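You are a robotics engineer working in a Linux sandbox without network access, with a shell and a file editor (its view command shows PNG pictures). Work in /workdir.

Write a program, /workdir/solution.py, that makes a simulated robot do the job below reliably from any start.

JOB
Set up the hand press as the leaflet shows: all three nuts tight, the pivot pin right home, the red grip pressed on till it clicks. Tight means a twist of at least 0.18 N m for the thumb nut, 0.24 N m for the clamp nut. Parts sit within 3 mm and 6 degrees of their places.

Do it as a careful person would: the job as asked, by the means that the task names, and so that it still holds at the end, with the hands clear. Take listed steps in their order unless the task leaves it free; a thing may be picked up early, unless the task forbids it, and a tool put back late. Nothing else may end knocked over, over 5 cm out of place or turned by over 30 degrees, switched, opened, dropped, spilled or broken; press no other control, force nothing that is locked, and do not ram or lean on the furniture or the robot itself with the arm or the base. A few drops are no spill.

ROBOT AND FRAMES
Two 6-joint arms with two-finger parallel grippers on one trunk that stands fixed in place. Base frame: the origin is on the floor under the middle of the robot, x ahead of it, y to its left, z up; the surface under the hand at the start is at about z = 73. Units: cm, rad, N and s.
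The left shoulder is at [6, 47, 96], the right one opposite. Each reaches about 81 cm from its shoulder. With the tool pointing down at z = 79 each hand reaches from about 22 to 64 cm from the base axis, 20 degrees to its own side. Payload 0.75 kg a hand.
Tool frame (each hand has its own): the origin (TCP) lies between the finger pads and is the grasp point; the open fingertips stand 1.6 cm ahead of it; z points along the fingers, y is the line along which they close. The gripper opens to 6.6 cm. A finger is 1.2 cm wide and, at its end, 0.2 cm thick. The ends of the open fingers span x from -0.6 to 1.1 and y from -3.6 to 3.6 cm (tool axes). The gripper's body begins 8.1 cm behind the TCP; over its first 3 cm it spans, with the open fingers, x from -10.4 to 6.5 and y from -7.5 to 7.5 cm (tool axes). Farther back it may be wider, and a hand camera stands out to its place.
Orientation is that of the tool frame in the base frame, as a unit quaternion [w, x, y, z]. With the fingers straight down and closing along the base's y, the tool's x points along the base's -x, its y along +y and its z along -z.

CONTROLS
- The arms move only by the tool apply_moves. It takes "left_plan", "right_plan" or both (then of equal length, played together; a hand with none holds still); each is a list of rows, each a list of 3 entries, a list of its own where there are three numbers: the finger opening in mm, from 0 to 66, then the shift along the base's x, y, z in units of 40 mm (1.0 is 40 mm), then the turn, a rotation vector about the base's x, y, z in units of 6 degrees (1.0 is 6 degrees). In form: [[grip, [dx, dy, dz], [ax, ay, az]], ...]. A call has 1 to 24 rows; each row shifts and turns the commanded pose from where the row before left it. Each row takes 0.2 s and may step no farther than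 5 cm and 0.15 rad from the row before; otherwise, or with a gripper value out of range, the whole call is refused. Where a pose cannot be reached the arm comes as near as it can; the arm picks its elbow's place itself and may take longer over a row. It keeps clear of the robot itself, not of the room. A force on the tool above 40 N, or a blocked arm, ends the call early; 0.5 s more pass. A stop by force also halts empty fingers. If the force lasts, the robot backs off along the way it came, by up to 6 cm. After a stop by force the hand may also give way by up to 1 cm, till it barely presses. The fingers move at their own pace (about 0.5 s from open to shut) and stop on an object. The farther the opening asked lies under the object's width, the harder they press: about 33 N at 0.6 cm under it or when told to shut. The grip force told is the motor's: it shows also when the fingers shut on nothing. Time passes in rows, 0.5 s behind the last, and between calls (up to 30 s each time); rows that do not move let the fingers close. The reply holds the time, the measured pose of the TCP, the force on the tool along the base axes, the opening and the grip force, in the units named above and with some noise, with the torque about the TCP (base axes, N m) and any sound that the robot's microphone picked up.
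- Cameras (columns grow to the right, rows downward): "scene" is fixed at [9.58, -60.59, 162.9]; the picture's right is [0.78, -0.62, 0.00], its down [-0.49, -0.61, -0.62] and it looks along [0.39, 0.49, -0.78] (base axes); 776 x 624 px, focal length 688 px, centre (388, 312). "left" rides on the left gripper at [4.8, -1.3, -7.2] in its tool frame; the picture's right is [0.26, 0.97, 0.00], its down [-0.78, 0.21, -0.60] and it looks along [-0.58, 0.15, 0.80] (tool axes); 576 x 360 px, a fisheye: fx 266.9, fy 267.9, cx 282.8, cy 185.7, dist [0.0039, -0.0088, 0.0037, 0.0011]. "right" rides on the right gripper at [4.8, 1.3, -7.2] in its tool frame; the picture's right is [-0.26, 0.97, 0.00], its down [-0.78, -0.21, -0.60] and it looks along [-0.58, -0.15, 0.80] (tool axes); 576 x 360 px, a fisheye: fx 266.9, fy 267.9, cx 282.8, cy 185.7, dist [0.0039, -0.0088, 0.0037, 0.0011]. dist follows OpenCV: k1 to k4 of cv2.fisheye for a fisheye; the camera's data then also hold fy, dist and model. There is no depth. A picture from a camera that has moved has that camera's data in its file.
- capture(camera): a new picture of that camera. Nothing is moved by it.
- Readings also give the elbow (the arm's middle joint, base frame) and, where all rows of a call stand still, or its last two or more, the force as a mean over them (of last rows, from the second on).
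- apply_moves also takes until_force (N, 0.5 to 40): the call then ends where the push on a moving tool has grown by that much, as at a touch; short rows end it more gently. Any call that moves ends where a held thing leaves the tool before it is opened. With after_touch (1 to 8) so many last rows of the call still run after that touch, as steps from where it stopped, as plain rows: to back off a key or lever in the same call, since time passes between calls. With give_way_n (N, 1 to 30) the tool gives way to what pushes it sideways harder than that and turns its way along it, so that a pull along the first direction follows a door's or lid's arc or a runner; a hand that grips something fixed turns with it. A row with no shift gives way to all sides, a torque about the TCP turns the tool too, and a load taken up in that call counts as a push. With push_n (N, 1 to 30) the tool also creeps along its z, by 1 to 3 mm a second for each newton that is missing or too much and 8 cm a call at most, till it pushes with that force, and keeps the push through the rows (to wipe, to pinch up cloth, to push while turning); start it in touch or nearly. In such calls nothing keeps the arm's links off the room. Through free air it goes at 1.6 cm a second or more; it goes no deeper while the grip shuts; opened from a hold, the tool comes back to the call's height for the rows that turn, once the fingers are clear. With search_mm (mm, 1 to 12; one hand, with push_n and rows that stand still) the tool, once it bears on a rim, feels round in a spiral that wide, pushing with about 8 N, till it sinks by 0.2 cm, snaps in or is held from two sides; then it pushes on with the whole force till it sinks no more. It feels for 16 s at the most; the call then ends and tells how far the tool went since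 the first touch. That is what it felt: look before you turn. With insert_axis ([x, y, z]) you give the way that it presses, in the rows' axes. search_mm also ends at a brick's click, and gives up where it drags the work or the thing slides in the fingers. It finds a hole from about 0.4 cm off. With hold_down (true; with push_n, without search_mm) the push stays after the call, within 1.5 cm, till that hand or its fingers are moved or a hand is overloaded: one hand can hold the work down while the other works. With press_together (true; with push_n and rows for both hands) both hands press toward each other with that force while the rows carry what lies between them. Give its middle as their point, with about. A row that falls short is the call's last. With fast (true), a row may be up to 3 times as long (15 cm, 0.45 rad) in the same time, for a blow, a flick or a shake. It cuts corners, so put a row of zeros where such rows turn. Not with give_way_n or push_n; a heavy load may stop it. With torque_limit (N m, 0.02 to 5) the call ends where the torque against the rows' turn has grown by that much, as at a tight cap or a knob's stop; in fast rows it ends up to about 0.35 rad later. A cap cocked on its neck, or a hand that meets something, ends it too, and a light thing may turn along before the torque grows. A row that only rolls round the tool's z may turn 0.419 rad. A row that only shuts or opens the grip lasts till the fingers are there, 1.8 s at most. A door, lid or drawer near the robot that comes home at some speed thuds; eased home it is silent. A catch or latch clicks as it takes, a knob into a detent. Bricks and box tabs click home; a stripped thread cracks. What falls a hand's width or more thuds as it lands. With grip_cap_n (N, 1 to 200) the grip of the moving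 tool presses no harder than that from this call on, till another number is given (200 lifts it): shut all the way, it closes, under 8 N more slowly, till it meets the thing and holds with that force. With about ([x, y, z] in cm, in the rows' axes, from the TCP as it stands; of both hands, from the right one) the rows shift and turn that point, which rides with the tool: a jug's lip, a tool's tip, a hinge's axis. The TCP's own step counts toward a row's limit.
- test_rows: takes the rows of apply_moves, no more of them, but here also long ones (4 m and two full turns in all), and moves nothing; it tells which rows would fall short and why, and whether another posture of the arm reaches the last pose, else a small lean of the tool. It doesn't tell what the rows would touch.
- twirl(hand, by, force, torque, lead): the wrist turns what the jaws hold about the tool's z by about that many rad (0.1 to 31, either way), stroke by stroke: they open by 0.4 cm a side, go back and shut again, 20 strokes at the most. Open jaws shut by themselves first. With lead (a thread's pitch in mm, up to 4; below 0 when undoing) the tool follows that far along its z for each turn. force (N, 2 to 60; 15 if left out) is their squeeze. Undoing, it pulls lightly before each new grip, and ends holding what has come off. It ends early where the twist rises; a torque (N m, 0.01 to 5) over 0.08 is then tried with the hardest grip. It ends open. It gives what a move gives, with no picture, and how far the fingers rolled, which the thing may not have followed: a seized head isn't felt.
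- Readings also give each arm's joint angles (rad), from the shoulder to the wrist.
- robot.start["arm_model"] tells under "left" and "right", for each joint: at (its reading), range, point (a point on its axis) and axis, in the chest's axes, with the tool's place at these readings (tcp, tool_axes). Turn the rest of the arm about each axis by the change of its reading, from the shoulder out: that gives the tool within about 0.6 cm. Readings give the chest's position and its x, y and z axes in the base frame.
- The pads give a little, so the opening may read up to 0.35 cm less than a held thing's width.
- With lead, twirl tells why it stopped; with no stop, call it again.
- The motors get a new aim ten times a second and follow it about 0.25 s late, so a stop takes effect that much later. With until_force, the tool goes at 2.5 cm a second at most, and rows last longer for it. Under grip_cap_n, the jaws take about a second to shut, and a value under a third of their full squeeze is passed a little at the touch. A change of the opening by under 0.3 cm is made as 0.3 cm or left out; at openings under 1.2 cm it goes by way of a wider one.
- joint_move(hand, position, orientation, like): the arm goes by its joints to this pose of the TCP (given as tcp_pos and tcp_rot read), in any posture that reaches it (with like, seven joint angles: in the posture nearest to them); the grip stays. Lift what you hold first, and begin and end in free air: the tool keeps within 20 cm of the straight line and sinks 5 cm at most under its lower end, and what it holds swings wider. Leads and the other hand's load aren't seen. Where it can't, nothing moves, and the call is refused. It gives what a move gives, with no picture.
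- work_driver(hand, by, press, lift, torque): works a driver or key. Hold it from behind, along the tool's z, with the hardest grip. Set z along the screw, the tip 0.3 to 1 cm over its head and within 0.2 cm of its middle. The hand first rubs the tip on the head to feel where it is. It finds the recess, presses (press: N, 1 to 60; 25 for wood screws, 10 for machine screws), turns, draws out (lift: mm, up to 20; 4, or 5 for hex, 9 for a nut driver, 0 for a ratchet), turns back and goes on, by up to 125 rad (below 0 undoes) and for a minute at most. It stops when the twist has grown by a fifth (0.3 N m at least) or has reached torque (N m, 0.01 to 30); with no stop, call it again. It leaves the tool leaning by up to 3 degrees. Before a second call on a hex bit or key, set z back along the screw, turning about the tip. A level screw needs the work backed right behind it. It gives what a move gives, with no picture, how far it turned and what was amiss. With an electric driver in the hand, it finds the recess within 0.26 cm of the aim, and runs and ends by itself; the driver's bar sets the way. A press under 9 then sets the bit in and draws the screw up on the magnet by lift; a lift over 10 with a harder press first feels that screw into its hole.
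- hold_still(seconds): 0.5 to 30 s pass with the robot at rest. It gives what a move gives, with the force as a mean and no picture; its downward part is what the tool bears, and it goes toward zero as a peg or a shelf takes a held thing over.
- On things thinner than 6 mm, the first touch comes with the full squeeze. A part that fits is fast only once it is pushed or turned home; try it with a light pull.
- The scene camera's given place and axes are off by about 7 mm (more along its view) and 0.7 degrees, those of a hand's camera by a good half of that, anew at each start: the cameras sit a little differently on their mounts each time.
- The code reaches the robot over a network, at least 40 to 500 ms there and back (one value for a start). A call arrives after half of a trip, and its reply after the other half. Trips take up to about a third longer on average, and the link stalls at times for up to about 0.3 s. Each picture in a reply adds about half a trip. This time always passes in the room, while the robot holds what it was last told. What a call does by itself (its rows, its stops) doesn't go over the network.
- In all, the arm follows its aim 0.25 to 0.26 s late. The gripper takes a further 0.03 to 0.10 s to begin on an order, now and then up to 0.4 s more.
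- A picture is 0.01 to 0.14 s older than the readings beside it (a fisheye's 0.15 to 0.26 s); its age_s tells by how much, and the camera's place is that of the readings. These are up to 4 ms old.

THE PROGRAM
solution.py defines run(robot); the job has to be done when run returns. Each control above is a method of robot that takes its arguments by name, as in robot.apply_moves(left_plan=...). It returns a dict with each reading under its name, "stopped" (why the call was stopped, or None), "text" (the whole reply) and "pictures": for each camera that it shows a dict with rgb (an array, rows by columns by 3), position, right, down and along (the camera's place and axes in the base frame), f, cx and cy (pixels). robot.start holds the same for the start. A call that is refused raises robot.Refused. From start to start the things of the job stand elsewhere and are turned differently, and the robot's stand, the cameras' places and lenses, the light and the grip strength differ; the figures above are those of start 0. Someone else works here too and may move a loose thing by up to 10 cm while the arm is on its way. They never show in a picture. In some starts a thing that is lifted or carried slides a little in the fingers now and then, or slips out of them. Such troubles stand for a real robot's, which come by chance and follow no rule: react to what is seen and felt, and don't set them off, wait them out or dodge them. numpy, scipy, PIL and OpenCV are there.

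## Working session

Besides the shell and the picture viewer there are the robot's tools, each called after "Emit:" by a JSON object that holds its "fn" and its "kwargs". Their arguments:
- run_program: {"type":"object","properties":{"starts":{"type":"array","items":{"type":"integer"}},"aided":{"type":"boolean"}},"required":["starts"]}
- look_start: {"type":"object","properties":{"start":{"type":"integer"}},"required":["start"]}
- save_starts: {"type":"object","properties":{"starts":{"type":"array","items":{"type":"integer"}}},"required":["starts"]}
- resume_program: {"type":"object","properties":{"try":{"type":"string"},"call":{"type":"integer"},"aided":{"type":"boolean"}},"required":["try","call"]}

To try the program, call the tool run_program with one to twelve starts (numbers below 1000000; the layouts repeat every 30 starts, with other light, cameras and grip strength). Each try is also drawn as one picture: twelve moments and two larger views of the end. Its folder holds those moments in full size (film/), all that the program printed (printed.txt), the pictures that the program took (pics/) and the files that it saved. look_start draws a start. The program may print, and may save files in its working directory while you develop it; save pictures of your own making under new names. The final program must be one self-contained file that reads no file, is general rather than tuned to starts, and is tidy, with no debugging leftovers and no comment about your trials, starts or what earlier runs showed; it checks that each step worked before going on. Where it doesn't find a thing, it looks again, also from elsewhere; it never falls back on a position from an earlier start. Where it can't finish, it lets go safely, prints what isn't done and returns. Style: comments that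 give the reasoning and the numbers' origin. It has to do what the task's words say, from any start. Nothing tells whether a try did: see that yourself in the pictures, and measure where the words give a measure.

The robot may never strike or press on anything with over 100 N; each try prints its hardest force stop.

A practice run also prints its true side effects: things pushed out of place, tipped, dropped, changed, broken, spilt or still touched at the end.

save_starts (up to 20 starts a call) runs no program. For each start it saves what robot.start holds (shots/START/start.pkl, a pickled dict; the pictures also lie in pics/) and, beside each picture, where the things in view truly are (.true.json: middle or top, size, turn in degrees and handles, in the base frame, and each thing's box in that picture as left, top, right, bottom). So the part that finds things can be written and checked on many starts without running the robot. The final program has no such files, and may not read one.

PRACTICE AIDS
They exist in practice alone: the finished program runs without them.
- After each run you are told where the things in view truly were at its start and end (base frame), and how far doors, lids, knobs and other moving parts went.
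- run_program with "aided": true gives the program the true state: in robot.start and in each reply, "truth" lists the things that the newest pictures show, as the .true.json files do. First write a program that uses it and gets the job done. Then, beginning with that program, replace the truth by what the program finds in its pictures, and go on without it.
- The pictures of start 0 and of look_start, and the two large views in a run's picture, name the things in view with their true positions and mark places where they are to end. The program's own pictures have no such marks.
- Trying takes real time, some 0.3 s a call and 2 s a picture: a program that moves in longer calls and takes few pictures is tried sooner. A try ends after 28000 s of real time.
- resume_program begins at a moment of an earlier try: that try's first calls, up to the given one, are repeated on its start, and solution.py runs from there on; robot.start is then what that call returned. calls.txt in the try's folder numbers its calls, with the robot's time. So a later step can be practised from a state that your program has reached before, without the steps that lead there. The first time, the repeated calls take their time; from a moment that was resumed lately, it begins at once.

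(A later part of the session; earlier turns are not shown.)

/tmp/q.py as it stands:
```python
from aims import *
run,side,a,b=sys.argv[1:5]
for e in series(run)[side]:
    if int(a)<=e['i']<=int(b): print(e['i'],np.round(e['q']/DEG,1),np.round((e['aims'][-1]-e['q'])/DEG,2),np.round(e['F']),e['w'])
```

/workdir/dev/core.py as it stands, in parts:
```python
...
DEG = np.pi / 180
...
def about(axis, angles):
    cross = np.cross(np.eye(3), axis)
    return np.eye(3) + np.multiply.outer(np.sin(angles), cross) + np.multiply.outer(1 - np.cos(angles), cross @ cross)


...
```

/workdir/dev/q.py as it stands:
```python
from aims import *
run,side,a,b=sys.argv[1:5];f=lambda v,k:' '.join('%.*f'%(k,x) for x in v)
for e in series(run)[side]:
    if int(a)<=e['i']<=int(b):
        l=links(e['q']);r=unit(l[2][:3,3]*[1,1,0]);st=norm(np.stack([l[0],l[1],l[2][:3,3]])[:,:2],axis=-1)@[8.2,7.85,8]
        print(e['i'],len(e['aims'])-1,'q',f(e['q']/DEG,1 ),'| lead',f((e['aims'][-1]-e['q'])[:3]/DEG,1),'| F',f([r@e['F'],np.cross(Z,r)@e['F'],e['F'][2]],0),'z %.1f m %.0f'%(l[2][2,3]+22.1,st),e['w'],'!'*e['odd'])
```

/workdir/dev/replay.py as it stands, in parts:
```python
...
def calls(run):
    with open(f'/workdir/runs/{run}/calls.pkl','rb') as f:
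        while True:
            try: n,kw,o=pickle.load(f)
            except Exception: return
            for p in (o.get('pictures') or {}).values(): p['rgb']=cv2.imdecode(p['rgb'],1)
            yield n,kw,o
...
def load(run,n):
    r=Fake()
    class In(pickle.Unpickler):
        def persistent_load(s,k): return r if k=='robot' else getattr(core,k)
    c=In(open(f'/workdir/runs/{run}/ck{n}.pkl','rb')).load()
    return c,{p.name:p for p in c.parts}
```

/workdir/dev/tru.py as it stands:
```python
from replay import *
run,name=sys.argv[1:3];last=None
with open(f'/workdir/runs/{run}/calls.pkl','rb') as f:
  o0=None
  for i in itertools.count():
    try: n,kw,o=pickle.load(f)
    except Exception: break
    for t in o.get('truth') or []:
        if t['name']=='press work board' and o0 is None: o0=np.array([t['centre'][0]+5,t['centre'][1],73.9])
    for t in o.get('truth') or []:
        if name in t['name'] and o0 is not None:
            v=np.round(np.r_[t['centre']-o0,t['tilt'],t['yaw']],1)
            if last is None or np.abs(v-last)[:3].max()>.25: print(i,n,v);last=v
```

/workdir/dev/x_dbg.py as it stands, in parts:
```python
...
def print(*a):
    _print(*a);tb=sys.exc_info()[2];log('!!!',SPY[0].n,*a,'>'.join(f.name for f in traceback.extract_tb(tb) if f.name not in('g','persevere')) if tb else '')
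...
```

```bash
cd /workdir && cat src/g_world.py src/h_eyes.py
```

```text
# ---------------------------------------------------------------- what stands where

class Relief:
    """The height of all that stands on the table, as a map for quick tests of many points."""
    CELL, CORNER, SIZE = 0.2, np.array([-70, -75]), (600, 750)

    def __init__(self, solids, beneath=None):
        self.height = np.full(self.SIZE, TABLE, np.float32) if beneath is None else beneath.height.copy()
        self.padded = {}
        for solid in solids:
            (i0, j0), (i1, j1) = self.cells(solid.vertices.min(0)), self.cells(solid.vertices.max(0)) + 1
            feet = grid(np.arange(i0, i1), np.arange(j0, j1), [0]) * self.CELL + [*self.CORNER, 0]
            bottom, top = passage(solid.hull, feet, Z)
            patch = self.height[i0:i1, j0:j1]
            patch[:] = np.maximum(patch, np.where(bottom < top, top, TABLE).reshape(patch.shape))

    def flood(self, height, from_x=-np.inf):
        beyond = self.CORNER[0] + self.CELL * np.arange(self.SIZE[0]) > from_x
        self.height[beyond] = np.maximum(self.height[beyond], height)

    def cells(self, points):
        return ((points[..., :2] - self.CORNER) / self.CELL + 0.5).astype(int).clip(0, np.array(self.SIZE) - 1)

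    def room(self, points, margin):
        """The least height of each set of points over all that lies within `margin` sideways."""
        if margin not in self.padded:
            disc = cv2.getStructuringElement(cv2.MORPH_ELLIPSE, (2 * round(margin / self.CELL) + 1,) * 2)
            self.padded[margin] = cv2.dilate(self.height, disc)
        at = self.cells(points)
        return (points[..., 2] - self.padded[margin][at[..., 0], at[..., 1]]).min(-1)


GONE = pose(-50 * Z)    # a pose that is in nothing's way


class Thing:
    """Anything on the table. Once fitted, it sits on its `host`, ideally in the pose `seat`."""

    def __init__(self, name, shape, M=None, host=None, seat=np.eye(4)):
        self.name, self.shape, self.pose, self.host, self.seat = name, shape, M, host, seat
        self.fitted = M is not None and host is not None

    @property
    def centre(self):
        return place(self.pose, self.shape.centre)

    @property
    def goal(self):
        return self.host.pose @ self.seat


class Cell:
    """The two arms and all they know of the table; moves them about without touching anything."""
    TRAVEL_ROOM = 2.0   # covers the joints' friction band and their lag on the way

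    def __init__(self, robot):
        self.robot, self.readings = robot, dict(robot.start)
        self.arms = [Arm(self, side) for side in ("left", "right")]
        self.board, self.base = Thing("board", BOARD, np.eye(4)), Thing("base", BASE, np.eye(4))
        self.posts = column_of(self.base)
        self.landmarks = [self.board, Thing("holders", HOLDERS, np.eye(4), self.board), self.base, self.posts]
        self.leaflet, self.parts = Thing("leaflet", LEAFLET), list_parts(self.base)
        self.things = [*self.landmarks, self.leaflet, *self.parts]
        self.base_doubt = planar_doubt(0.1, 0.02)
        self.ground = self.lay_out_room()
        self.reliefs = {}

    def other(self, arm):
        return self.arms[arm is self.arms[0]]

    def nearer_arm(self, point):
        return min(self.arms, key=lambda arm: norm(arm.shoulder[:3, 3] - point))

    @property
    def missing(self):
        return [part for part in self.parts if part.pose is None]

    def lay_out_room(self):
        """Keep off the robot's deck, mast and shoulders, and within its width: walls may stand beside it."""
        xs, (left, right) = np.transpose([arm.shoulder[:2, 3] for arm in self.arms])
        x = xs.mean()
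        solids = [box((-70, x + 11.5), (-75, 75), (TABLE, 9.7)), box((-70, x + 5), (right + 37, left - 37), (0, 99)),
                  box((-70, 50), (left + 11, 75), (TABLE, 99)), box((-70, 50), (-75, right - 11), (TABLE, 99)),
                  rod(7, (0, 35), x, left), rod(7, (0, 35), x, right)]
        return Relief(solids)

    def move(self, thing, M):
        for other in self.things:
            if other.fitted and other.host is thing:
                self.move(other, M @ inv(thing.pose) @ other.pose)
        thing.pose = M

    @contextlib.contextmanager
    def in_thought(self):
        poses = [thing.pose for thing in self.things]
        try:
            yield
        finally:
            for thing, M in zip(self.things, poses):
                thing.pose = M

    def jostle(self):
        """The base stands loose on the board; a few newtons slide it."""
        self.base_doubt = planar_doubt(2, 0.3)

    def present(self, without=()):
        return [t for t in self.things if t.pose is not None and t not in without]

    def hulls(self, without=()):
        return [s.hull @ inv(t.pose) for t in self.present(without) for s in t.shape.solids]

    def relief(self, without=()):
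        things = self.present([*without, *(arm.load for arm in self.arms)])
        key = id(self.ground), len(self.missing), np.array([t.pose for t in things]).tobytes()
        if key not in self.reliefs:
            self.reliefs = dict(list(self.reliefs.items())[-1:])
            self.reliefs[key] = Relief([s.moved(t.pose) for t in things for s in t.shape.solids], self.ground)
            # What hasn't been found may stand anywhere.
            self.reliefs[key].flood(max([part.shape.vertices[:, 2].max() + 1 for part in self.missing], default=TABLE))
            if self.leaflet.pose is None:
                self.reliefs[key].flood(30, BOARD_X[1] + 8)
        return self.reliefs[key]

    def clear(self, arm, q, margin, opening=None, without=(), load=None, alone=False, beside=0.0):
        """For each of the joint angles: in reach, with the fingertips and load `margin` off all else?

        The rest of the hand, whose points lie wider apart, keeps a little more. `alone` leaves the
        other arm out of account, and `beside` asks for more room sideways.
        """
        relief, tools, good = self.relief(without), arm.tool(q), arm.reaches(q, -DEG)
        opening = np.broadcast_to(max(arm.width, arm.opening) if opening is None else opening, len(q))
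        more = max(margin, 0.6) if margin else 0.2
        bodies = [(tools @ pose(np.outer(opening, Y * side / 2)), points * [1, side, 1], room)
                  for points, room in ((FINGERTIP, margin), (FINGER_ROOT, more)) for side in (1, -1)]
        bodies += [(tools, np.vstack(PALM), more), (arm.forearm(q), FOREARM_POINTS, min(more + 1.4, 2))]
        bodies += [] if load is None else [(tools, load, margin)]
        for frames, points, room in bodies:
            good[good] = relief.room(place(frames[good], points), max(room, beside)) > room
        if good.any() and not alone:
            own = np.concatenate([place(frames[good], thinned(points, 4)) for frames, points, _ in bodies], 1)
            good[good] = np.isinf(cKDTree(self.other(arm).bulk()).query(own, distance_upper_bound=4 + margin)[0]).all(1)
        return good

    def passable(self, arm, corners, goal):
        """Is this stretch of a way from where the arm is to the goal free?"""
        path = spaced_out(corners, 1.5, 0.12)
        lifting = np.diff(path[:, 1], prepend=corners[0][1]) < -1e-4
        bearable = max(arm.HOLDS / arm.strength, arm.strain(arm.q, arm.laden) + 0.01)
        if (arm.strain(path, arm.laden) > np.where(lifting, 1, bearable)).any():
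            return False
        # The ends may lie closer to things than the way between them.
        ends = np.array([arm.q, goal])
        gone, to_go = (norm(arm.tool(path)[:, :3, 3] - arm.tool(ends)[:, None, :3, 3], axis=2)
                       + 3 * np.abs(path - ends[:, None]).max(2))
        away = np.minimum(gone, to_go) > 6
        near = ~away & ((gone > 3) | (gone.min() < 3 and self.clear(arm, ends[:1], 0.6, load=arm.load_points())))
        return all(self.clear(arm, q, room, load=arm.load_points()).all()
                   for q, room in ((path[away], self.TRAVEL_ROOM), (path[near], 0.6)) if len(q))

    def route(self, arm, goal, patience=600):
        """Corners of a free way to the goal, or None: direct, by raised poses, or by trees grown from both ends."""
        ends, upward = np.array([arm.q, goal]), np.array([0, -1, 0.1, 0, 0, 0])
        if arm.overstrained:
            upward = np.array([0, 0, -2, 0, 0, 0])
        elif arm.laden:     # lift first, and generously: the shoulder lags, and farther out it may stall
            ends[:, 1] = ends[:, 1].min() - 0.06
        detours = [ends]
        for up in (0.03, 0.06, 0.12, 0.2, 0.35)[not arm.overstrained:]:
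            raised = ends + up * upward
            detours += [steadied(*raised) if arm.laden else [raised.mean(0)], raised]
        for detour in detours:
            corners = [arm.q, *np.clip(detour, arm.LOWEST, arm.HIGHEST), goal]
            if self.passable(arm, corners, goal):
                return corners
        trees = {1: [[arm.q]], -1: [[goal]]}
        for sense in [1, -1] * (patience // 2):
            branch = trees[sense][int(len(trees[sense]) * random.random() ** 2)]
            drift = random.normal(size=6) * [0.5, 0.5, 1, 1, 1, 1] + upward + random.random(6) * (arm.parked - branch[-1])
            q = np.clip(branch[-1] + 0.6 * random.random() ** 2 * drift, arm.LOWEST, arm.HIGHEST)
            if self.passable(arm, [branch[-1], q][::sense], goal):
                trees[sense].append([*branch, q])
                facing = trees[-sense][random.integers(len(trees[-sense]))]
                if self.passable(arm, [q, facing[-1]][::sense], goal):
                    return [*branch, q, *facing[::-1]][::sense]

    def travel(self, arm, goal, patience=600):
        for _ in range(4):
            if arm.drift > 60:      # by then the reckoning is about 3 mm out
                arm.jump(arm.q)
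            corners = self.route(arm, goal, patience)
            if corners is None:
                raise NoWay("no free way for the arm")
            arm.planned, arm.trim = arm.q, np.zeros(6)
            if not arm.follow(spaced_out(corners, 2.5 if arm.load else 4, 0.13), rest=True):
                return
            if arm.strain(arm.q, arm.laden) < 0.92:
                break
            arm.expect_less()
        raise Setback("the arm was stopped on its way")

    def park(self, arm):
        if not arm.is_parked:
            self.travel(arm, arm.parked)


class Setback(Exception):
    """A step went wrong in a way that a fresh look and another try may mend."""


class NoWay(Setback):
    """Nothing has moved, as no plan was found."""
# ---------------------------------------------------------------- looking

class Eyes(Cell):
    """Takes pictures from well chosen places and fits the known shapes to them."""

    def look(self, arm):
        """A picture whose camera is placed by the board and the base; the arm learns from it."""
        rgb, q = arm.capture()
        for holder in self.arms:
            if holder.load:
                holder.load.pose = holder.tool() @ holder.in_hand
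        expected, doubt = arm.camera(q, arm.errors), arm.camera_doubt(q)
        own = [place(inv(expected) @ arm.tool(q), points) for points in arm.fingers()]
        view = View(rgb, arm.lens, expected, own + [place(inv(expected), b) for b in self.other(arm).bodies()])
        fits = [self.fit_camera(view, expected, expected, doubt)]
        while len(fits) < 4 and max(fit[0].support for fit in fits) < 0.72 and len(arm.sightings) < 6:
            fits.append(self.fit_camera(view, self.search_camera(view, expected, doubt), expected, doubt))
        if len(arm.sightings) >= 6 and self.catch_up_with_base(view, *fits[0][1]):
            fits = [self.fit_camera(view, expected, expected, doubt)]
        evidence, (camera, base), covariance = max(fits, key=lambda fit: fit[0].merit)
        view.pose, view.support = expected, evidence.support
        if view.support > 0.55:
            view.pose, self.base_doubt = camera, covariance[6:, 6:] + planar_doubt(0.03, 0.005)
            self.move(self.base, levelled(base))
            # Take out what the arm knew before, so that it isn't counted twice.
            news = inv(covariance[:6, :6]) - inv(doubt) + 0.01 * np.eye(6)
            arm.learn(q, nudged(camera, inv(news) @ inv(doubt) @ step_to(expected, camera)), news)
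        view.tool = arm.tool(q)
        view.balance(self.hulls())
        return view

    def catch_up_with_base(self, view, camera, base):
        """If the base's edges are missing where the fit puts it, search for it. True if it is elsewhere."""
        view.pose = camera
        here = view.evidence(BASE, base, self.hulls([self.base]), 2, 0 * Z)
        if here.found < 0.45 * (here.expected - 15):
            M, there = self.locate_large(self.base, base, [view], planar_doubt(25, 2.5))
            if there.support > 0.55 and there.found > 30:
                self.move(self.base, levelled(M))
                self.jostle()
                return True

    def locate_large(self, thing, start, views, doubt):
        def rate(steps, blur):
            found, length = sum(view.rate(thing.shape, nudged(start, steps), blur) for view in views)
            return found / (length + 600)

        def fit(M):
            with self.in_thought():
                self.move(thing, M)
                return self.fit_part(thing, M, views, planar_doubt(3, 1))

        return best_of(fit(nudged(start, evolve(rate, doubt, 1000, (14, 14, 14, 7, 7, 4)))) for _ in range(2))

    def search_camera(self, view, expected, doubt):
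        """The camera pose within the doubt that best lays the board and base on their colours."""
        def rate(steps, blur):
            worlds = view.pose @ inv(nudged(expected, steps))
            found, length = sum(view.rate(t.shape, worlds @ t.pose, blur) for t in (self.board, self.base))
            return found / (length + 600)

        return nudged(expected, evolve(rate, doubt, 1000, (14, 14, 7, 7, 4, 4)))

    def search_part(self, part, start, views, doubt, count=400):
        """The pose within the doubt, which is given at the part's middle, whose outlines show best."""
        def poses(steps):
            return nudged(start @ pose(part.shape.centre), steps) @ pose(-part.shape.centre)

        def rate(steps, blur):
            found, length = sum(view.rate(part.shape, poses(steps), blur) for view in views)
            return found / (length + 60)

        return poses(evolve(rate, doubt, count, (7, 4, 4, 2, 2)))

    def fit_camera(self, view, start, expected, doubt):
        """Fit the camera and the base together. Returns the evidence, both poses and their covariance."""
        before, prior = np.array([expected, self.base.pose]), inv(block_diag(doubt, self.base_doubt))
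        poses, step = np.array([start, self.base.pose]), np.zeros(12)
        for reach in (7, 4, 2, 2, 2):
            view.pose, base = poses = nudged(poses, step.reshape(2, 6))
            self.move(self.base, base)
            eye, evidence = view.pose[:3, 3], Evidence(0, 0)
            for t in self.landmarks:
                slopes = np.c_[-np.eye(6), carried_over(eye - base[:3, 3]) * (self.base in (t, t.host))]
                evidence += view.evidence(t.shape, t.pose, self.hulls([t]), reach, eye).through(slopes)
            covariance = inv(evidence.information + prior)
            step = covariance @ (evidence.pull + prior @ step_to(poses, before).ravel())
        self.move(self.base, before[1])
        return evidence, nudged(poses, step.reshape(2, 6)), covariance

    def fit_part(self, part, start, views, doubt, reaches=(8, 5, 3, 2, 2)):
        """The pose that best fits the views, given the doubt about `start` at the part's middle."""
        hulls, middle = self.hulls([part]), pose(part.shape.centre)
        M, step = start @ middle, np.zeros(6)
        for reach in reaches:
            M = nudged(M, step)
            evidence = sum((view.evidence(part.shape, M @ inv(middle), hulls, reach, M[:3, 3]) for view in views),
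                           Evidence())
            step = inv(evidence.information + inv(doubt)) @ (evidence.pull + inv(doubt) @ step_to(M, start @ middle))
        return nudged(M, step) @ inv(middle), evidence

    def refit(self, part, views, doubt):
        starts = [part.pose, self.search_part(part, part.pose, views, doubt)]
        return best_of(self.fit_part(part, M, views, doubt) for M in starts)

    def viewpoints(self, arm, points, distances, elevations, besides=()):
        """Joint angles from which the arm sees the points, best first; unlike the cameras `besides` is good."""
        count, centre = 2500, points.mean(0)
        outward = about(Z, random.uniform(0, 2 * np.pi, count)) @ about(Y, -random.uniform(*elevations, count) * DEG) @ X
        slant = rot(random.normal(size=(count, 3)) * [0.3, 0.2, 0])
        axes = turn_onto(Z, -outward) @ about(Z, random.uniform(0, 2 * np.pi, count)) @ slant
        cameras = pose(centre + outward * random.uniform(*distances, (count, 1)), axes)
        q = arm.solve(cameras @ inv(arm.mount))
        keep = arm.reaches(q, 3 * DEG)
        q, cameras, outward = q[keep], cameras[keep], outward[keep]
        if not len(q):
            return
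        area = arm.lens.open_area([place(inv(arm.mount), p) for p in arm.fingers()])
        in_picture = lookup(blurred(area, 12) > 0.9, arm.lens.project(place(inv(cameras), points)))
        hulls = [h for h in self.hulls() if outside(h, points).mean() > 0.3]
        hulls = grown(hulls, -0.1) + grown([hull_of(b) for b in self.other(arm).bodies()], 0.3)
        merit = (in_picture & ~hidden(cameras[:, None, :3, 3], points, hulls)).mean(1)
        merit += 0.2 * lookup(area, arm.lens.project(place(inv(cameras) @ self.base.pose, BASE.points))).mean(1)
        for camera in besides:
            merit *= 0.3 + 0.7 * np.sin(angle(outward, camera[:3, 3] - centre)).clip(0, 0.8) / 0.8
        merit -= 0.03 * np.abs(q - arm.q).max(1) + 0.1 * norm(cameras[:, :3, 3] - centre, axis=1) / distances[0]
        for best in np.array_split(np.argsort(-merit), len(q) // 40 + 1):
            yield from q[best[self.clear(arm, q[best], self.TRAVEL_ROOM)]]

    def face(self, arm, points, distances, elevations=(30, 85), besides=()):
        for patience, q in zip((0, 0, 0, 40, 40, 100, 100, 300), self.viewpoints(arm, points, distances, elevations, besides)):
            with contextlib.suppress(NoWay):
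                return self.travel(arm, q, patience)
        raise NoWay("no place to look from")

    def find_press(self):
        """Look from high above until each arm has seen where the board and the base are."""
        for arm in self.arms:
            arm.jump(arm.parked)
        for arm in self.arms:
            for attempt in range(6):
                turn = about(Z, -arm.sign * (0.9 + 0.15 * attempt * (-1) ** attempt)) @ about(Y, np.pi - 0.3)
                arm.jump(inverse(inv(arm.stand) @ pose([42, arm.sign * (10 + 2 * attempt), 108], turn)))
                self.look(arm)
                if arm.sightings:
                    break
            else:
                raise Setback("the press's base is not to be seen")
            arm.jump(arm.parked)
        self.ground = self.lay_out_room()
```

```bash
cd /workdir && ./st 044 'fit head|fit fence|fit washer' 178 | cut -c1-150; ./py tru.py 044_start178 base | tail; ./st 044 'fit washer' 161| cut -c1-150; ./st 044 'fit head' | grep 'exam\|##' | cut -c1-100
```

```text
## 178  fit fence t 232
82 plan   left final 2.2 tilts [36.0 36.0]
106 meas .75 [.6 -.2 -.5 3.2 -1.0 .3]
113 feed 7 [.0 -.2 .3 1.6 -1.7 1.5] J3 65 F [-9.9 7.8 7.7]
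115 meas .82 [.1 -.2 -.1 .2 -.1 -.7]
119 feed 2 [-1.3 -.9 .3 5.5 -6.9 19.7] J3 65 F [-12.1 10.6 11.7]
   TEXT 120 went [-.2, .11, -.07]
   TEXT 121 went [-.17, .03, -.04]
   TEXT 122 went [-.1, .03, -.04]
   TEXT 123 went [-.24, .08, -.06]
   TEXT 124 went [-.06, .02, -.05]
!!! 124 the fence sticks on its way home. fit>seat
143 feed 12 [-.4 .0 -.1 .9 -2.2 .6] J3 64 F [-5.2 12.3 6.2]
153 plan   left final 2.2 tilts [42.0 42.0]
181 meas .79 [-1.1 0 -.9 1.2 0 .1]
202 feed 21 [-.2 -.1 0 .3 -.2 .2] J3 73 F [3.7 -.9 3.4]
204 meas .84 [-.8 0 -.9 .2 .2 -.3]
211 feed 4 [-.8 .0 .2 1.1 -1.6 3.1] J3 73 F [-12.8 11.3 11.3]
219 exam .90 [-.7 1.1 2.0] T[-.1 .1 .1] t0 base [.1 .1 -.5]
## 178  fit head t 1834
947 plan   left final 3.6 tilts [60.0 60.0]
973 meas .70 [.0 -.2 0 -1.5 -.1 -2.4]
997 feed 24 [-.2 .3 -.6 -.5 -.4 -.8] J3 71 F [4.2 -12.3 -3.3]
999 meas .72 [-.2 -.4 0 -.4 .3 -.5]
1014 feed 13 [-.5 -.8 -1.4 .2 -1.2 3.3] J3 76 F [-3.1 -5.4 5.1]
1021 exam .72 [-.4 3.0 3.2] T[-.1 0 .0] t0 base [-.2 .1 .3]
!!! 1021 the head isn't seen in its place. fit>is_home>examine>examine
1022 plan   left park[7.8 25.8 .0] 3.6 tilts [53.6 54.0]
   TEXT 1042 
1057 feed 10 [-.2 -1.0 -.6 .4 -.1 8.1] J3 81 F [-3.6 -2.2 7.3]
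1063 plan   left final 3.6 tilts [60.0 60.0]
1090 meas .72 [-.3 -.1 -.7 -1.5 .7 -2.0]
1101 feed 11 [.4 -.2 0 -1.4 -.5 .2] J3 55 F [-1.8 1.9 -1.0]
1103 meas .72 [0 -.1 .1 -.1 -.2 -.2]
1119 feed 15 [-.1 -1.1 .2 .7 -1.4 2.8] J3 59 F [-10.7 11.6 8.0]
1130 exam .76 [-.4 .7 .9] T[.0 0 .0] t1 base [-3.4 15.2 -42.9]
## 178  fit washer t 2101
1130 plan   left final 3.0 tilts [48.0 48.0]
1150 meas .42 [-1.6 -8.2 -.2 -.2 -.6 -7.2]
!!! 1150 the washer sits askew in the fingers. fit>enter>line_up
1162 feed 7 [-.1 -.2 -.2 .6 -1.3 -.2] J3 77 F [-4.8 1.9 5.1]
!!! 1169 there is no way to bring the washer to its place. fit>fetch>plan
!!! 1170 there is no way to bring the washer to its place. fit>fetch>plan
!!! 1171 there is no way to bring the washer to its place. fit>fetch>plan
!!! 1172 there is no way to bring the washer to its place. fit>fetch>plan
!!! 1173 there is no way to bring the washer to its place. fit>fetch>plan
0 start [  0.    0.    8.6   0.  -90. ]
1041 apply_moves [  0.5  -0.3   8.6   0.  -92. ]
1042 apply_moves [  0.9  -0.8   8.6   0.  -92. ]
1045 apply_moves [  1.5  -4.3   8.6   0.  -93. ]
## 161  fit washer t 1690
950 plan   left final 3.0 tilts [42.0 42.0]
   TEXT 967 stopped in row 4 (left hand): the held thing left the tool
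!!! 967 the washer slipped out. fit>enter>line_up>hover>travel>follow>send
977 survey 3
977 recognise 0 cpu 1 washer [-13.1 10.3 .2] t0 T[.0 .0 0] t180
!!! 977 there is no way to bring the washer to its place. fit>fetch>plan
!!! 978 there is no way to bring the washer to its place. fit>fetch>plan
!!! 979 there is no way to bring the washer to its place. fit>fetch>plan
!!! 980 there is no way to bring the washer to its place. fit>fetch>plan
!!! 981 there is no way to bring the washer to its place. fit>fetch>plan
## 151  fit head t 1598
984 exam .78 [-.2 .7 .6] T[.0 0 .0] t1 base [-.2 -2.4 -3.1]
## 153  fit head t 2114
1156 exam .81 [-.1 .2 .6] T[.0 .0 -.1] t1 base [-.4 -2.3 .9]
## 155  fit head t 1926
1119 exam .77 [-.1 .5 .6] T[0 .1 .0] t1 base [-.9 .1 -1.2]
## 156  fit head t 2018
1271 exam .86 [-.4 .4 .7] T[.0 0 -.1] t1 base [-.6 -1.2 3.1]
## 157  fit head t 1535
974 exam .85 [-.3 .7 .9] T[.0 0 .0] t1 base [-.3 .2 -1.2]
## 161  fit head t 1578
950 exam .76 [-.1 .5 .6] T[.0 0 -.1] t1 base [-.4 -.4 1.1]
## 163  fit head t 1814
1043 exam .82 [-.2 .3 .9] T[.1 0 -.1] t1 base [-.1 -.2 -.7]
## 166  fit head t 2043
1313 exam .79 [-.2 .3 1.0] T[0 0 .0] t1 base [-.8 .9 -.2]
## 168  fit head t 1732
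994 exam .83 [-.4 .2 .9] T[.1 .0 -.1] t1 base [0 .4 .2]
## 171  fit head t 1698
1037 exam .70 [.1 .6 .6] T[.0 0 0] t1 base [4.3 -10.5 13.6]
## 174  fit head t 2091
1175 exam .75 [.2 3.1 3.0] T[.0 0 0] t0 base [-2.9 -5.9 -6.0]
!!! 1175 the head isn't seen in its place. fit>is_home>examine>examine
1326 exam .71 [-.3 1.2 .9] T[0 .0 .0] t1 base [-11.5 16.5 -66.2]
## 178  fit head t 1834
1021 exam .72 [-.4 3.0 3.2] T[-.1 0 .0] t0 base [-.2 .1 .3]
!!! 1021 the head isn't seen in its place. fit>is_home>examine>examine
1130 exam .76 [-.4 .7 .9] T[.0 0 .0] t1 base [-3.4 15.2 -42.9]
```

```bash
cd /workdir && cat > dev/t_end.py <<'E'
from replay import *
import glob
for d in sorted(glob.glob('/workdir/runs/%s_*'%sys.argv[1])):
    T={}
    with open(d+'/calls.pkl','rb') as f:
        while True:
            try: n,kw,o=pickle.load(f)
            except Exception: break
            for t in o.get('truth') or []: T[t['name']]=t
    if len(sys.argv)>2: print({k:(v['centre'],v['yaw']) for k,v in T.items()})
    g=lambda s:[v for k,v in T.items() if s in k][0]
    b,h=g('base'),g('head')
    print(d[-3:],'base yaw',b['yaw'],'head yaw',h['yaw'],'ram-die',np.round(np.array(g('ram')['centre'])-g('die')['centre'],2)[:2], 'head-base',np.round(about(Z,-(b['yaw']+90)*DEG)@(np.array(h['centre'])-b['centre']),2))
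E
./py t_end.py 044
```

```text
151 base yaw -91.0 head yaw -91.0 ram-die [0.  0.2] head-base [0.2 0.1 3.2]
153 base yaw -92.0 head yaw -93.0 ram-die [-0.1  0.2] head-base [0.2  0.11 3.2 ]
155 base yaw -91.0 head yaw -93.0 ram-die [0.1 0.3] head-base [0.2 0.1 3.2]
156 base yaw -91.0 head yaw -92.0 ram-die [0.  0.2] head-base [0.1 0.  3.2]
157 base yaw -89.0 head yaw -90.0 ram-die [0.  0.1] head-base [ 0.2 -0.   3.2]
161 base yaw -90.0 head yaw -90.0 ram-die [ 12.1 -37. ] head-base [0.2 0.  3.1]
163 base yaw -90.0 head yaw -91.0 ram-die [0.1 0. ] head-base [0.2 0.  3.2]
166 base yaw -91.0 head yaw -92.0 ram-die [0.1 0.2] head-base [0.2 0.1 3.2]
168 base yaw -91.0 head yaw -92.0 ram-die [0.  0.1] head-base [0.2 0.  3.2]
171 base yaw -85.0 head yaw -85.0 ram-die [  9.9 -29.7] head-base [ 0.1  -0.01  3.1 ]
174 base yaw -102.0 head yaw -104.0 ram-die [0.  0.3] head-base [0.17 0.14 3.2 ]
178 base yaw -93.0 head yaw -93.0 ram-die [ 10.8 -14.7] head-base [ 0.2  -0.09  3.2 ]
```

```bash
cd /workdir && cat src/d_parts.py; ./st 044 'fit washer' | grep -v '^!!!.*no way' | cut -c1-90 | grep -v feed; ls runs/044_start178/s11[45]* runs/044_start171/s1[0-3]*
```

```text
# ---------------------------------------------------------------- the press and its parts

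# All work is done in the press's frame: its origin lies under the middle of the base, on the work
# board, with the column toward +x. The sizes were measured in close pictures by the hand cameras.
TABLE, BOARD_X, BOARD_Y = -0.9, (-21.73, 11.72), (-40, 40)
PLATE_TOP, COLUMN_X, COLUMN_TOP, SPINDLE_TOP = 2.0, 5.5, 15.6, 17.2
STUD_X, STUD_Y, STUD_TOP, DIE_X = -1.4, 5.0, 4.0, -5.0
RAM_HOLDER = np.array([4, -33, 4])

BOARD = Shape("wood", box(BOARD_X, BOARD_Y, (TABLE, 0)))
DROP = Shape("motley", box((-70, BOARD_X[0] - 3.5), (-70, 70), (TABLE - 1, TABLE)))     # where the table has ended
HOLDERS = Shape("wood", box((2.2, 5.8), (-34.8, -31.2), (0, 4)), rim(RAM_HOLDER, 0.73),
                box((-17.8, -14.2), (-17.8, -14.2), (0, 1.2)), rim((-16, -16, 1.2), 0.625),
                box((-18.4, -13.6), (15.62, 16.38), (0, 0.8)),
                box((-16.8, -15.2), (-29.2, -26.8), (0, 1.55)))
BASE = Shape("green", Solid([(1.25, 0), (1.25, 1.8), (1.05, PLATE_TOP)], a=7.25, b=5.75, sharpness=0.3),
             rim((DIE_X, 0, PLATE_TOP), 0.61))
POSTS = Shape("steel", box((4.5, 6.5), (-1, 1), (PLATE_TOP, COLUMN_TOP), 0.05),
              rod(0.39, (COLUMN_TOP, SPINDLE_TOP), COLUMN_X),
              *[rod(0.29, (PLATE_TOP, STUD_TOP), STUD_X, y) for y in (-STUD_Y, STUD_Y)])

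FENCE = Shape("steel", box((-6.6, 6.6), (-1.1, 1.1), (0, 1.2)),
              *[rim((x, 0, z), 0.354, facing=f) for x in (-5, 5) for z, f in ((1.2, 0), (0, 180))])
DIE = Shape("dark", Solid([(0.47, 0), (0.57, 0.1), (0.57, 1.1)]),
            Solid([(1.29, 1.1), (1.29, 2.33), (1.12, 2.5)], creases=(0, 2)))
SPACER = Shape("dark", box((-1.6, 1.6), (-1.6, 1.6), (0, 5.5), 0.3),
               rim((0, 0, 5.5), square=1.07), rim((0, 0, 0), square=1.07, facing=180))
THUMB_NUT = Shape("brass", Solid([(1.17, 0), (1.25, 0.08), (1.25, 1.2), (1.17, 1.28)], creases=(1, 2)),
                  rim((0, 0, 1.28), 0.305), rim((0, 0, 0), 0.305, facing=180))
HEAD = Shape("green", box((-1.8, 1.8), (-1.8, 1.8), (0, 8.4), soft=0.2), rim((0, 0, 8.4), square=1.06),
             box((-12.5, 0), (-1.8, 1.8), (0, 2.8), soft=0.2),
             box((-7.2, -4), (-1.8, 1.8), (0.5, 6.17), soft=0.2),
             box((-7.2, -4), (0.755, 1.8), (1, 8.6), soft=0.2),
             box((-7.2, -4), (-1.8, -0.755), (1, 8.6), soft=0.2),
             box((-4.45, -4), (-1.8, 1.8), (1, 8.6), soft=0.2),
             rim((-5.8, 1.8, 7.2), 0.43, facing=-90), rim((-5.8, -1.8, 7.2), 0.43, facing=90),
             rod(1.6, (2.8, 3.3), -10.5), rim((-10.5, 0, 3.3), 1.155))
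WASHER = Shape("steel", rod(1.5, (0, 0.4)), rim((0, 0, 0.4), 0.42), rim((0, 0, 0), 0.42, facing=180))
CLAMP_NUT = Shape("dark", Solid([(1.6, 0), (1.7, 0.1), (1.7, 1.9), (1.6, 2)], creases=(1, 2)))
SPRING = Shape("glitter", rod(1.06, (0, 2.2)), rim((0, 0, 2.2), 0.85), rim((0, 0, 0), 0.85, facing=180))
RAM = Shape("steel", Solid([(0.39, 0), (0.69, 1), (0.69, 8)], creases=(0,)), rod(1.19, (8, 9.15)))
LEVER = Shape("dark", box((-4.48, 4.52), (-0.68, 0.68), (0, 1.98)),
              Solid([(0.48, 1.98), (0.48, 7.4), (0.38, 7.5)], pose([-3.39, 0, 0])),
              rim((3.22, 0.68, 1), 0.43, facing=-90), rim((3.22, -0.68, 1), 0.43, facing=90))
PIN = Shape("brass", Solid([(0.18, 0), (0.4, 0.6), (0.4, 4.2)], creases=(0,)), rod(0.79, (4.2, 5.5)))
GRIP = Shape("red", Solid([(1.185, 0), (1.1, 0.4), (1.03, 1), (1.155, 2.2), (1.18, 5), (1.13, 5.9), (0.9, 6.35)],
                          creases=(0, 6)))
# The leaflet leans back by 30 degrees on its stand; its frame lies at the middle of its lower edge.
LEAFLET = Shape("motley", Solid([(0, 0), (0, 30)], pose(R=about(Y, 30 * DEG)), a=0.15, b=21))
## 151  fit washer t 1763
984 plan   left final 3.0 tilts [42.0 42.0]
1013 meas .85 [.3 -2.4 1.3 -.1 .3 .8]
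1036 meas .80 [.3 -.1 .4 .1 0 -.3]
1045 exam .84 [.3 .6 .6] T[.0 -.1 0] t1 base [-.3 -2.4 -2.5]
## 153  fit washer t 2314
1156 plan   right final 3.0 tilts [48.0 48.0]
1175 meas .81 [.1 -.3 -.1 -.5 .1 .8]
1186 meas .81 [.1 -.1 .0 0 -.1 -.1]
1194 exam .86 [.3 .4 .8] T[0 .0 0] t1 base [-.4 -2.1 .9]
## 155  fit washer t 2100
1119 plan   left final 3.0 tilts [42.0 42.0]
1141 meas .91 [-.9 .3 -1.1 -.2 0 -.6]
1156 meas .93 [-.4 -.3 -.4 -.1 .2 -.2]
1163 exam .84 [.1 .4 .9] T[0 .1 0] t1 base [-.8 .2 -1.4]
## 156  fit washer t 2212
1271 plan   right final 3.0 tilts [48.0 48.0]
1292 meas .83 [-.2 -.2 .3 0 -.1 .2]
1298 meas .74 [0 -.2 -.1 -.3 .2 -.2]
1313 exam .85 [0 .6 .7] T[0 0 .0] t1 base [-.5 -1.4 3.4]
## 157  fit washer t 1634
974 plan   left final 3.0 tilts [36.0 36.0]
998 meas .83 [0 -.3 0 -.2 .0 .7]
1006 meas .86 [-.2 .4 .2 .3 .3 -.4]
1016 exam .87 [.5 .3 .9] T[.1 .0 -.1] t1 base [-.2 .0 -1.2]
## 161  fit washer t 1690
950 plan   left final 3.0 tilts [42.0 42.0]
   TEXT 967 stopped in row 4 (left hand): the held thing left the tool
!!! 967 the washer slipped out. fit>enter>line_up>hover>travel>follow>send
977 survey 3
977 recognise 0 cpu 1 washer [-13.1 10.3 .2] t0 T[.0 .0 0] t180
## 163  fit washer t 1904
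1043 plan   left final 3.0 tilts [42.0 42.0]
1062 meas .87 [-.7 1.5 -.8 .5 0 .8]
1075 meas .91 [-.6 -.6 -1.1 .1 0 -.2]
1083 exam .87 [.6 .7 .8] T[.1 .0 -.1] t1 base [-.2 -.4 -.6]
## 166  fit washer t 2199
1313 plan   right final 3.0 tilts [48.0 48.0]
1334 meas .86 [.1 .0 -.1 -.5 .3 .7]
1342 meas .79 [.0 -.1 .0 .7 .0 -.2]
1357 exam .89 [.4 .5 1.2] T[0 0 0] t1 base [-.8 .8 -.2]
## 168  fit washer t 1871
994 plan   left final 3.0 tilts [42.0 42.0]
1023 meas .88 [-1.9 2.1 1.0 -1.1 .5 1.2]
1037 meas .87 [-1.1 -.2 .2 .2 0 -.1]
1047 exam .78 [.3 .2 .4] T[.1 .0 0] t1 base [.0 .3 .4]
## 171  fit washer t 1859
1037 plan   left final 3.0 tilts [42.0 42.0]
1063 meas .92 [.7 .8 .2 -.4 -.2 .5]
1074 meas .94 [-.1 .0 -.1 .4 .1 -.3]
1085 exam .85 [.5 .8 1.0] T[.0 .1 0] t1 base [4.4 -10.6 13.8]
## 174  fit washer t 2581
1326 plan   right final 3.0 tilts [54.0 54.0]
1347 meas .84 [.3 .7 -.4 .3 .2 -.1]
1356 meas .81 [-.1 .2 .1 .1 -.1 -.1]
1364 exam .78 [.4 .4 .6] T[-.1 .0 0] t1 base [-11.5 16.2 -66.1]
## 178  fit washer t 2101
1130 plan   left final 3.0 tilts [48.0 48.0]
1150 meas .42 [-1.6 -8.2 -.2 -.2 -.6 -7.2]
!!! 1150 the washer sits askew in the fingers. fit>enter>line_up
runs/044_start171/s1014_head.jpg
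runs/044_start171/s1037_ex_head.jpg
runs/044_start171/s105_fence.jpg
runs/044_start171/s1063_washer.jpg
runs/044_start171/s1074_washer.jpg
runs/044_start171/s1085_ex_washer.jpg
runs/044_start171/s1112_clamp_nut.jpg
runs/044_start171/s1133_clamp_nut.jpg
runs/044_start171/s1149_ex_clamp_nut.jpg
runs/044_start171/s1187_ex_clamp_nut.jpg
runs/044_start171/s118_fence.jpg
runs/044_start171/s1210_ex_clamp_nut.jpg
runs/044_start171/s1245_ex_clamp_nut.jpg
runs/044_start171/s1251_ex_clamp_nut.jpg
runs/044_start171/s1256_ex_clamp_nut.jpg
runs/044_start171/s134_ex_fence.jpg
runs/044_start178/s1150_washer.jpg
runs/044_start178/s115_fence.jpg
```

```bash
cd /workdir && ./st 044 'clamp nut' 171 | cut -c1-150; ./py tru.py 044_start171 'clamp nut'; ./py tru.py 044_start171 base
```

```text
## 171  screw_on clamp nut t 1942
1085 plan   left final 3.4 tilts [21.9 42.0]
1112 meas .60 [1.3 .4 1.1 .4 -.7 -1.3]
   TEXT 1115 
1131 feed 19 [-.3 -.2 0 .6 .1 .8] J3 60 F [-.9 2.0 9.9]
1133 meas .64 [1.7 .3 .5 .5 -.1 -.1]
1149 exam .38 [.9 .8 .1] T[.3 -19.8 -16.4] t180 base [5.0 -11.2 15.3]
!!! 1177 the clamp nut isn't between the fingers. screw_on>tighten>pinch
1187 exam .38 [2.2 .4 1.3] T[.3 -19.9 -16.5] t180 base [5.0 -11.1 14.8]
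!!! 1201 the clamp nut isn't between the fingers. screw_on>run_down>pinch
1210 exam .43 [.5 1.1 1.7] T[.3 -19.8 -16.4] t180 base [5.0 -11.1 15.0]
!!! 1235 the clamp nut isn't between the fingers. screw_on>tighten>pinch
1245 exam .33 [.5 1.1 1.7] T[.3 -19.8 -16.4] t180 base [5.0 -11.1 15.0]
!!! 1245 the clamp nut isn't seen in its place. screw_on>run_down>examine>examine
1251 exam .23 [.5 1.1 1.7] T[.3 -19.8 -16.4] t180 base [5.0 -11.0 15.0]
!!! 1251 the clamp nut isn't seen in its place. screw_on>run_down>examine>examine
1256 exam .19 [.5 1.1 1.7] T[.3 -19.8 -16.4] t180 base [5.0 -11.3 15.1]
!!! 1256 the clamp nut isn't seen in its place. screw_on>run_down>examine>examine
0 start [-22.9  23.2   0.6  21.  -95. ]
1105 apply_moves [-23.4  23.8   3.5  20.  -94. ]
1106 apply_moves [-2.3  7.4 18.9 22.  -5. ]
1107 apply_moves [ 4.2  1.8 20.8  1.  33. ]
1108 apply_moves [ 4.3  1.8 19.2  0.  32. ]
1113 apply_moves [ 4.1  1.8 18.2  3.  32. ]
1115 apply_moves [ 4.4  1.8 18.   0.  28. ]
1117 apply_moves [ 4.4  1.6 19.7  2.  29. ]
1118 apply_moves [ 4.3  1.6 18.9  1.  28. ]
1119 apply_moves [ 4.3  1.7 18.4  0.  28. ]
1123 apply_moves [ 4.4  1.8 18.   0.  28. ]
1138 apply_moves [ 4.6  1.8 19.6  1.  28. ]
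1139 apply_moves [  4.7 -17.9   1.  180.    1. ]
0 start [  0.    0.    8.6   0.  -90. ]
457 apply_moves [ -0.2   0.4   8.6   0.  -89. ]
474 apply_moves [ -0.6   0.9   8.6   0.  -86. ]
506 apply_moves [ -0.8   1.3   8.6   0.  -86. ]
922 apply_moves [ -1.1   1.4   8.6   0.  -86. ]
```

```bash
cd /workdir && ./py q.py 044_start171 left 1130 1140; cat > dev/t_c.py <<'E'
from replay import *
run,a,b=sys.argv[1:4]
with open(f'/workdir/runs/{run}/calls.pkl','rb') as f:
  for i in range(int(b)+1):
    n,kw,o=pickle.load(f)
    if i>=int(a):
        s=[k for k in kw if k.endswith('plan')];s=s[0][:-5] if s else kw.get('camera') or kw.get('hand')
        print(i,n,s,len(kw.get(s+'_plan',[])),[r[0] for r in kw.get(s+'_plan',[])[:1]],{k:v for k,v in kw.items() if k in('grip_cap_n','push_n')},'t',o.get('time_s'),'w',o.get(s+'_gripper_width'),'gf',o.get(s+'_grasp_force'),o.get('stopped'),o.get('heard'))
E
./py t_c.py 044_start171 1130 1141; ./st 044 'clamp nut' | grep 'exam\|##' | cut -c1-40 | tr '\n' '|'; ./sheet 2 runs/044_start171/s1133_clamp_nut.jpg runs/044_start171/s1149_ex_clamp_nut.jpg runs/044_start178/s1150_washer.jpg
```

```text
1130 1 q -43.0 42.9 60.2 -7.8 33.7 -170.6 | lead -0.3 1.9 -0.4 | F -16 -0 6 z 18.9 m 1169 3.26 
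1131 1 q -43.0 42.9 60.1 -7.7 33.7 -170.8 | lead -0.4 2.0 -0.2 | F -2 1 10 z 18.9 m 1169 3.26 
1138 2 q -43.1 42.4 57.8 -7.0 36.8 -171.8 | lead 0.0 -1.8 -0.3 | F 5 -1 -5 z 20.4 m 1170 3.26 
1139 2 q -43.0 42.3 57.6 -7.0 36.9 -171.8 | lead -0.0 -1.7 -0.1 | F 6 0 -5 z 20.7 m 1169 4.56 
1140 7 q -43.0 40.6 48.2 -5.3 47.6 -173.9 | lead 0.0 -2.1 0.4 | F -3 0 -7 z 27.2 m 1164 4.56 
1130 apply_moves left 1 [0] {} t 2001.5 w 3.26 gf 27.9 None None
1131 apply_moves left 1 [0] {} t 2002.3 w 3.26 gf 28.0 None None
1132 capture right 0 [] {} t None w None gf None None None
1133 capture left 0 [] {} t None w None gf None None None
1134 joint_move right 0 [] {} t 2004.2 w 3.56 gf 0.1 None None
1135 apply_moves right 1 [np.float64(35.5)] {} t 2005.1 w 3.56 gf 0.1 None None
1136 apply_moves right 15 [np.float64(35.5)] {} t 2008.8 w 3.56 gf 0.0 None None
1137 apply_moves right 14 [np.float64(35.5)] {} t 2012.2 w 3.56 gf 0.0 None None
1138 apply_moves left 2 [0] {} t 2013.3 w 3.26 gf 27.9 None None
1139 apply_moves left 2 [45.599999999999994] {'grip_cap_n': 200} t 2014.7 w 4.56 gf 0.2 None thud
1140 apply_moves left 7 [45.599999999999994] {} t 2016.8 w 4.56 gf 0.0 None None
1141 joint_move left 0 [] {} t 2017.6 w 4.56 gf 0.1 None None
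## 151  screw_on clamp nut t 1858|1089 exam .66 [7.7 .5 1.2] T[.0 -.1 -.1]|1371 exam .72 [-.1 .3 1.7] T[.0 -.1 .0] |## 153  screw_on clamp nut t 2386|1263 exam .70 [7.8 .6 1.2] T[.1 .1 -.1] |1544 exam .70 [3.1 .8 1.2] T[.2 .1 0] t0|1739 exam .74 [.8 .8 .9] T[.1 .1 -.1] t0|## 155  screw_on clamp nut t 2167|1202 exam .69 [7.3 .2 1.3] T[.0 .0 0] t0|1430 exam .68 [.3 .2 2.3] T[.1 .1 0] t0 |## 156  screw_on clamp nut t 2283|1352 exam .64 [7.8 .2 1.7] T[.0 -.1 -.1]|1793 exam .71 [.4 .2 1.5] T[.1 .0 0] t0 |## 157  screw_on clamp nut t 1705|1083 exam .70 [7.6 .5 1.5] T[.1 .0 -.1] |1285 exam .72 [.6 .4 1.0] T[.1 .1 -.1] t|## 163  screw_on clamp nut t 1971|1147 exam .69 [7.3 .1 1.4] T[0 0 .1] t0 |1372 exam .67 [.0 .7 2.0] T[.1 .0 0] t0 |## 166  screw_on clamp nut t 2268|1394 exam .75 [7.8 .3 .7] T[0 .0 -.1] t0|1872 exam .67 [.1 .3 1.5] T[.0 .0 0] t0 |## 168  screw_on clamp nut t 1962|1127 exam .70 [7.5 .5 1.4] T[.1 .0 -.1] |1382 exam .72 [-.1 .3 1.8] T[.0 0 .0] t0|## 171  screw_on clamp nut t 1942|1149 exam .38 [.9 .8 .1] T[.3 -19.8 -16.|1187 exam .38 [2.2 .4 1.3] T[.3 -19.9 -1|1210 exam .43 [.5 1.1 1.7] T[.3 -19.8 -1|1245 exam .33 [.5 1.1 1.7] T[.3 -19.8 -1|!!! 1245 the clamp nut isn't seen in its|1251 exam .23 [.5 1.1 1.7] T[.3 -19.8 -1|!!! 1251 the clamp nut isn't seen in its|1256 exam .19 [.5 1.1 1.7] T[.3 -19.8 -1|!!! 1256 the clamp nut isn't seen in its|## 174  screw_on clamp nut t 2652|1415 exam .62 [7.9 .1 1.3] T[0 .0 -.1] t|1635 exam .69 [.3 .2 1.2] T[.1 .0 0] t0 |
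```

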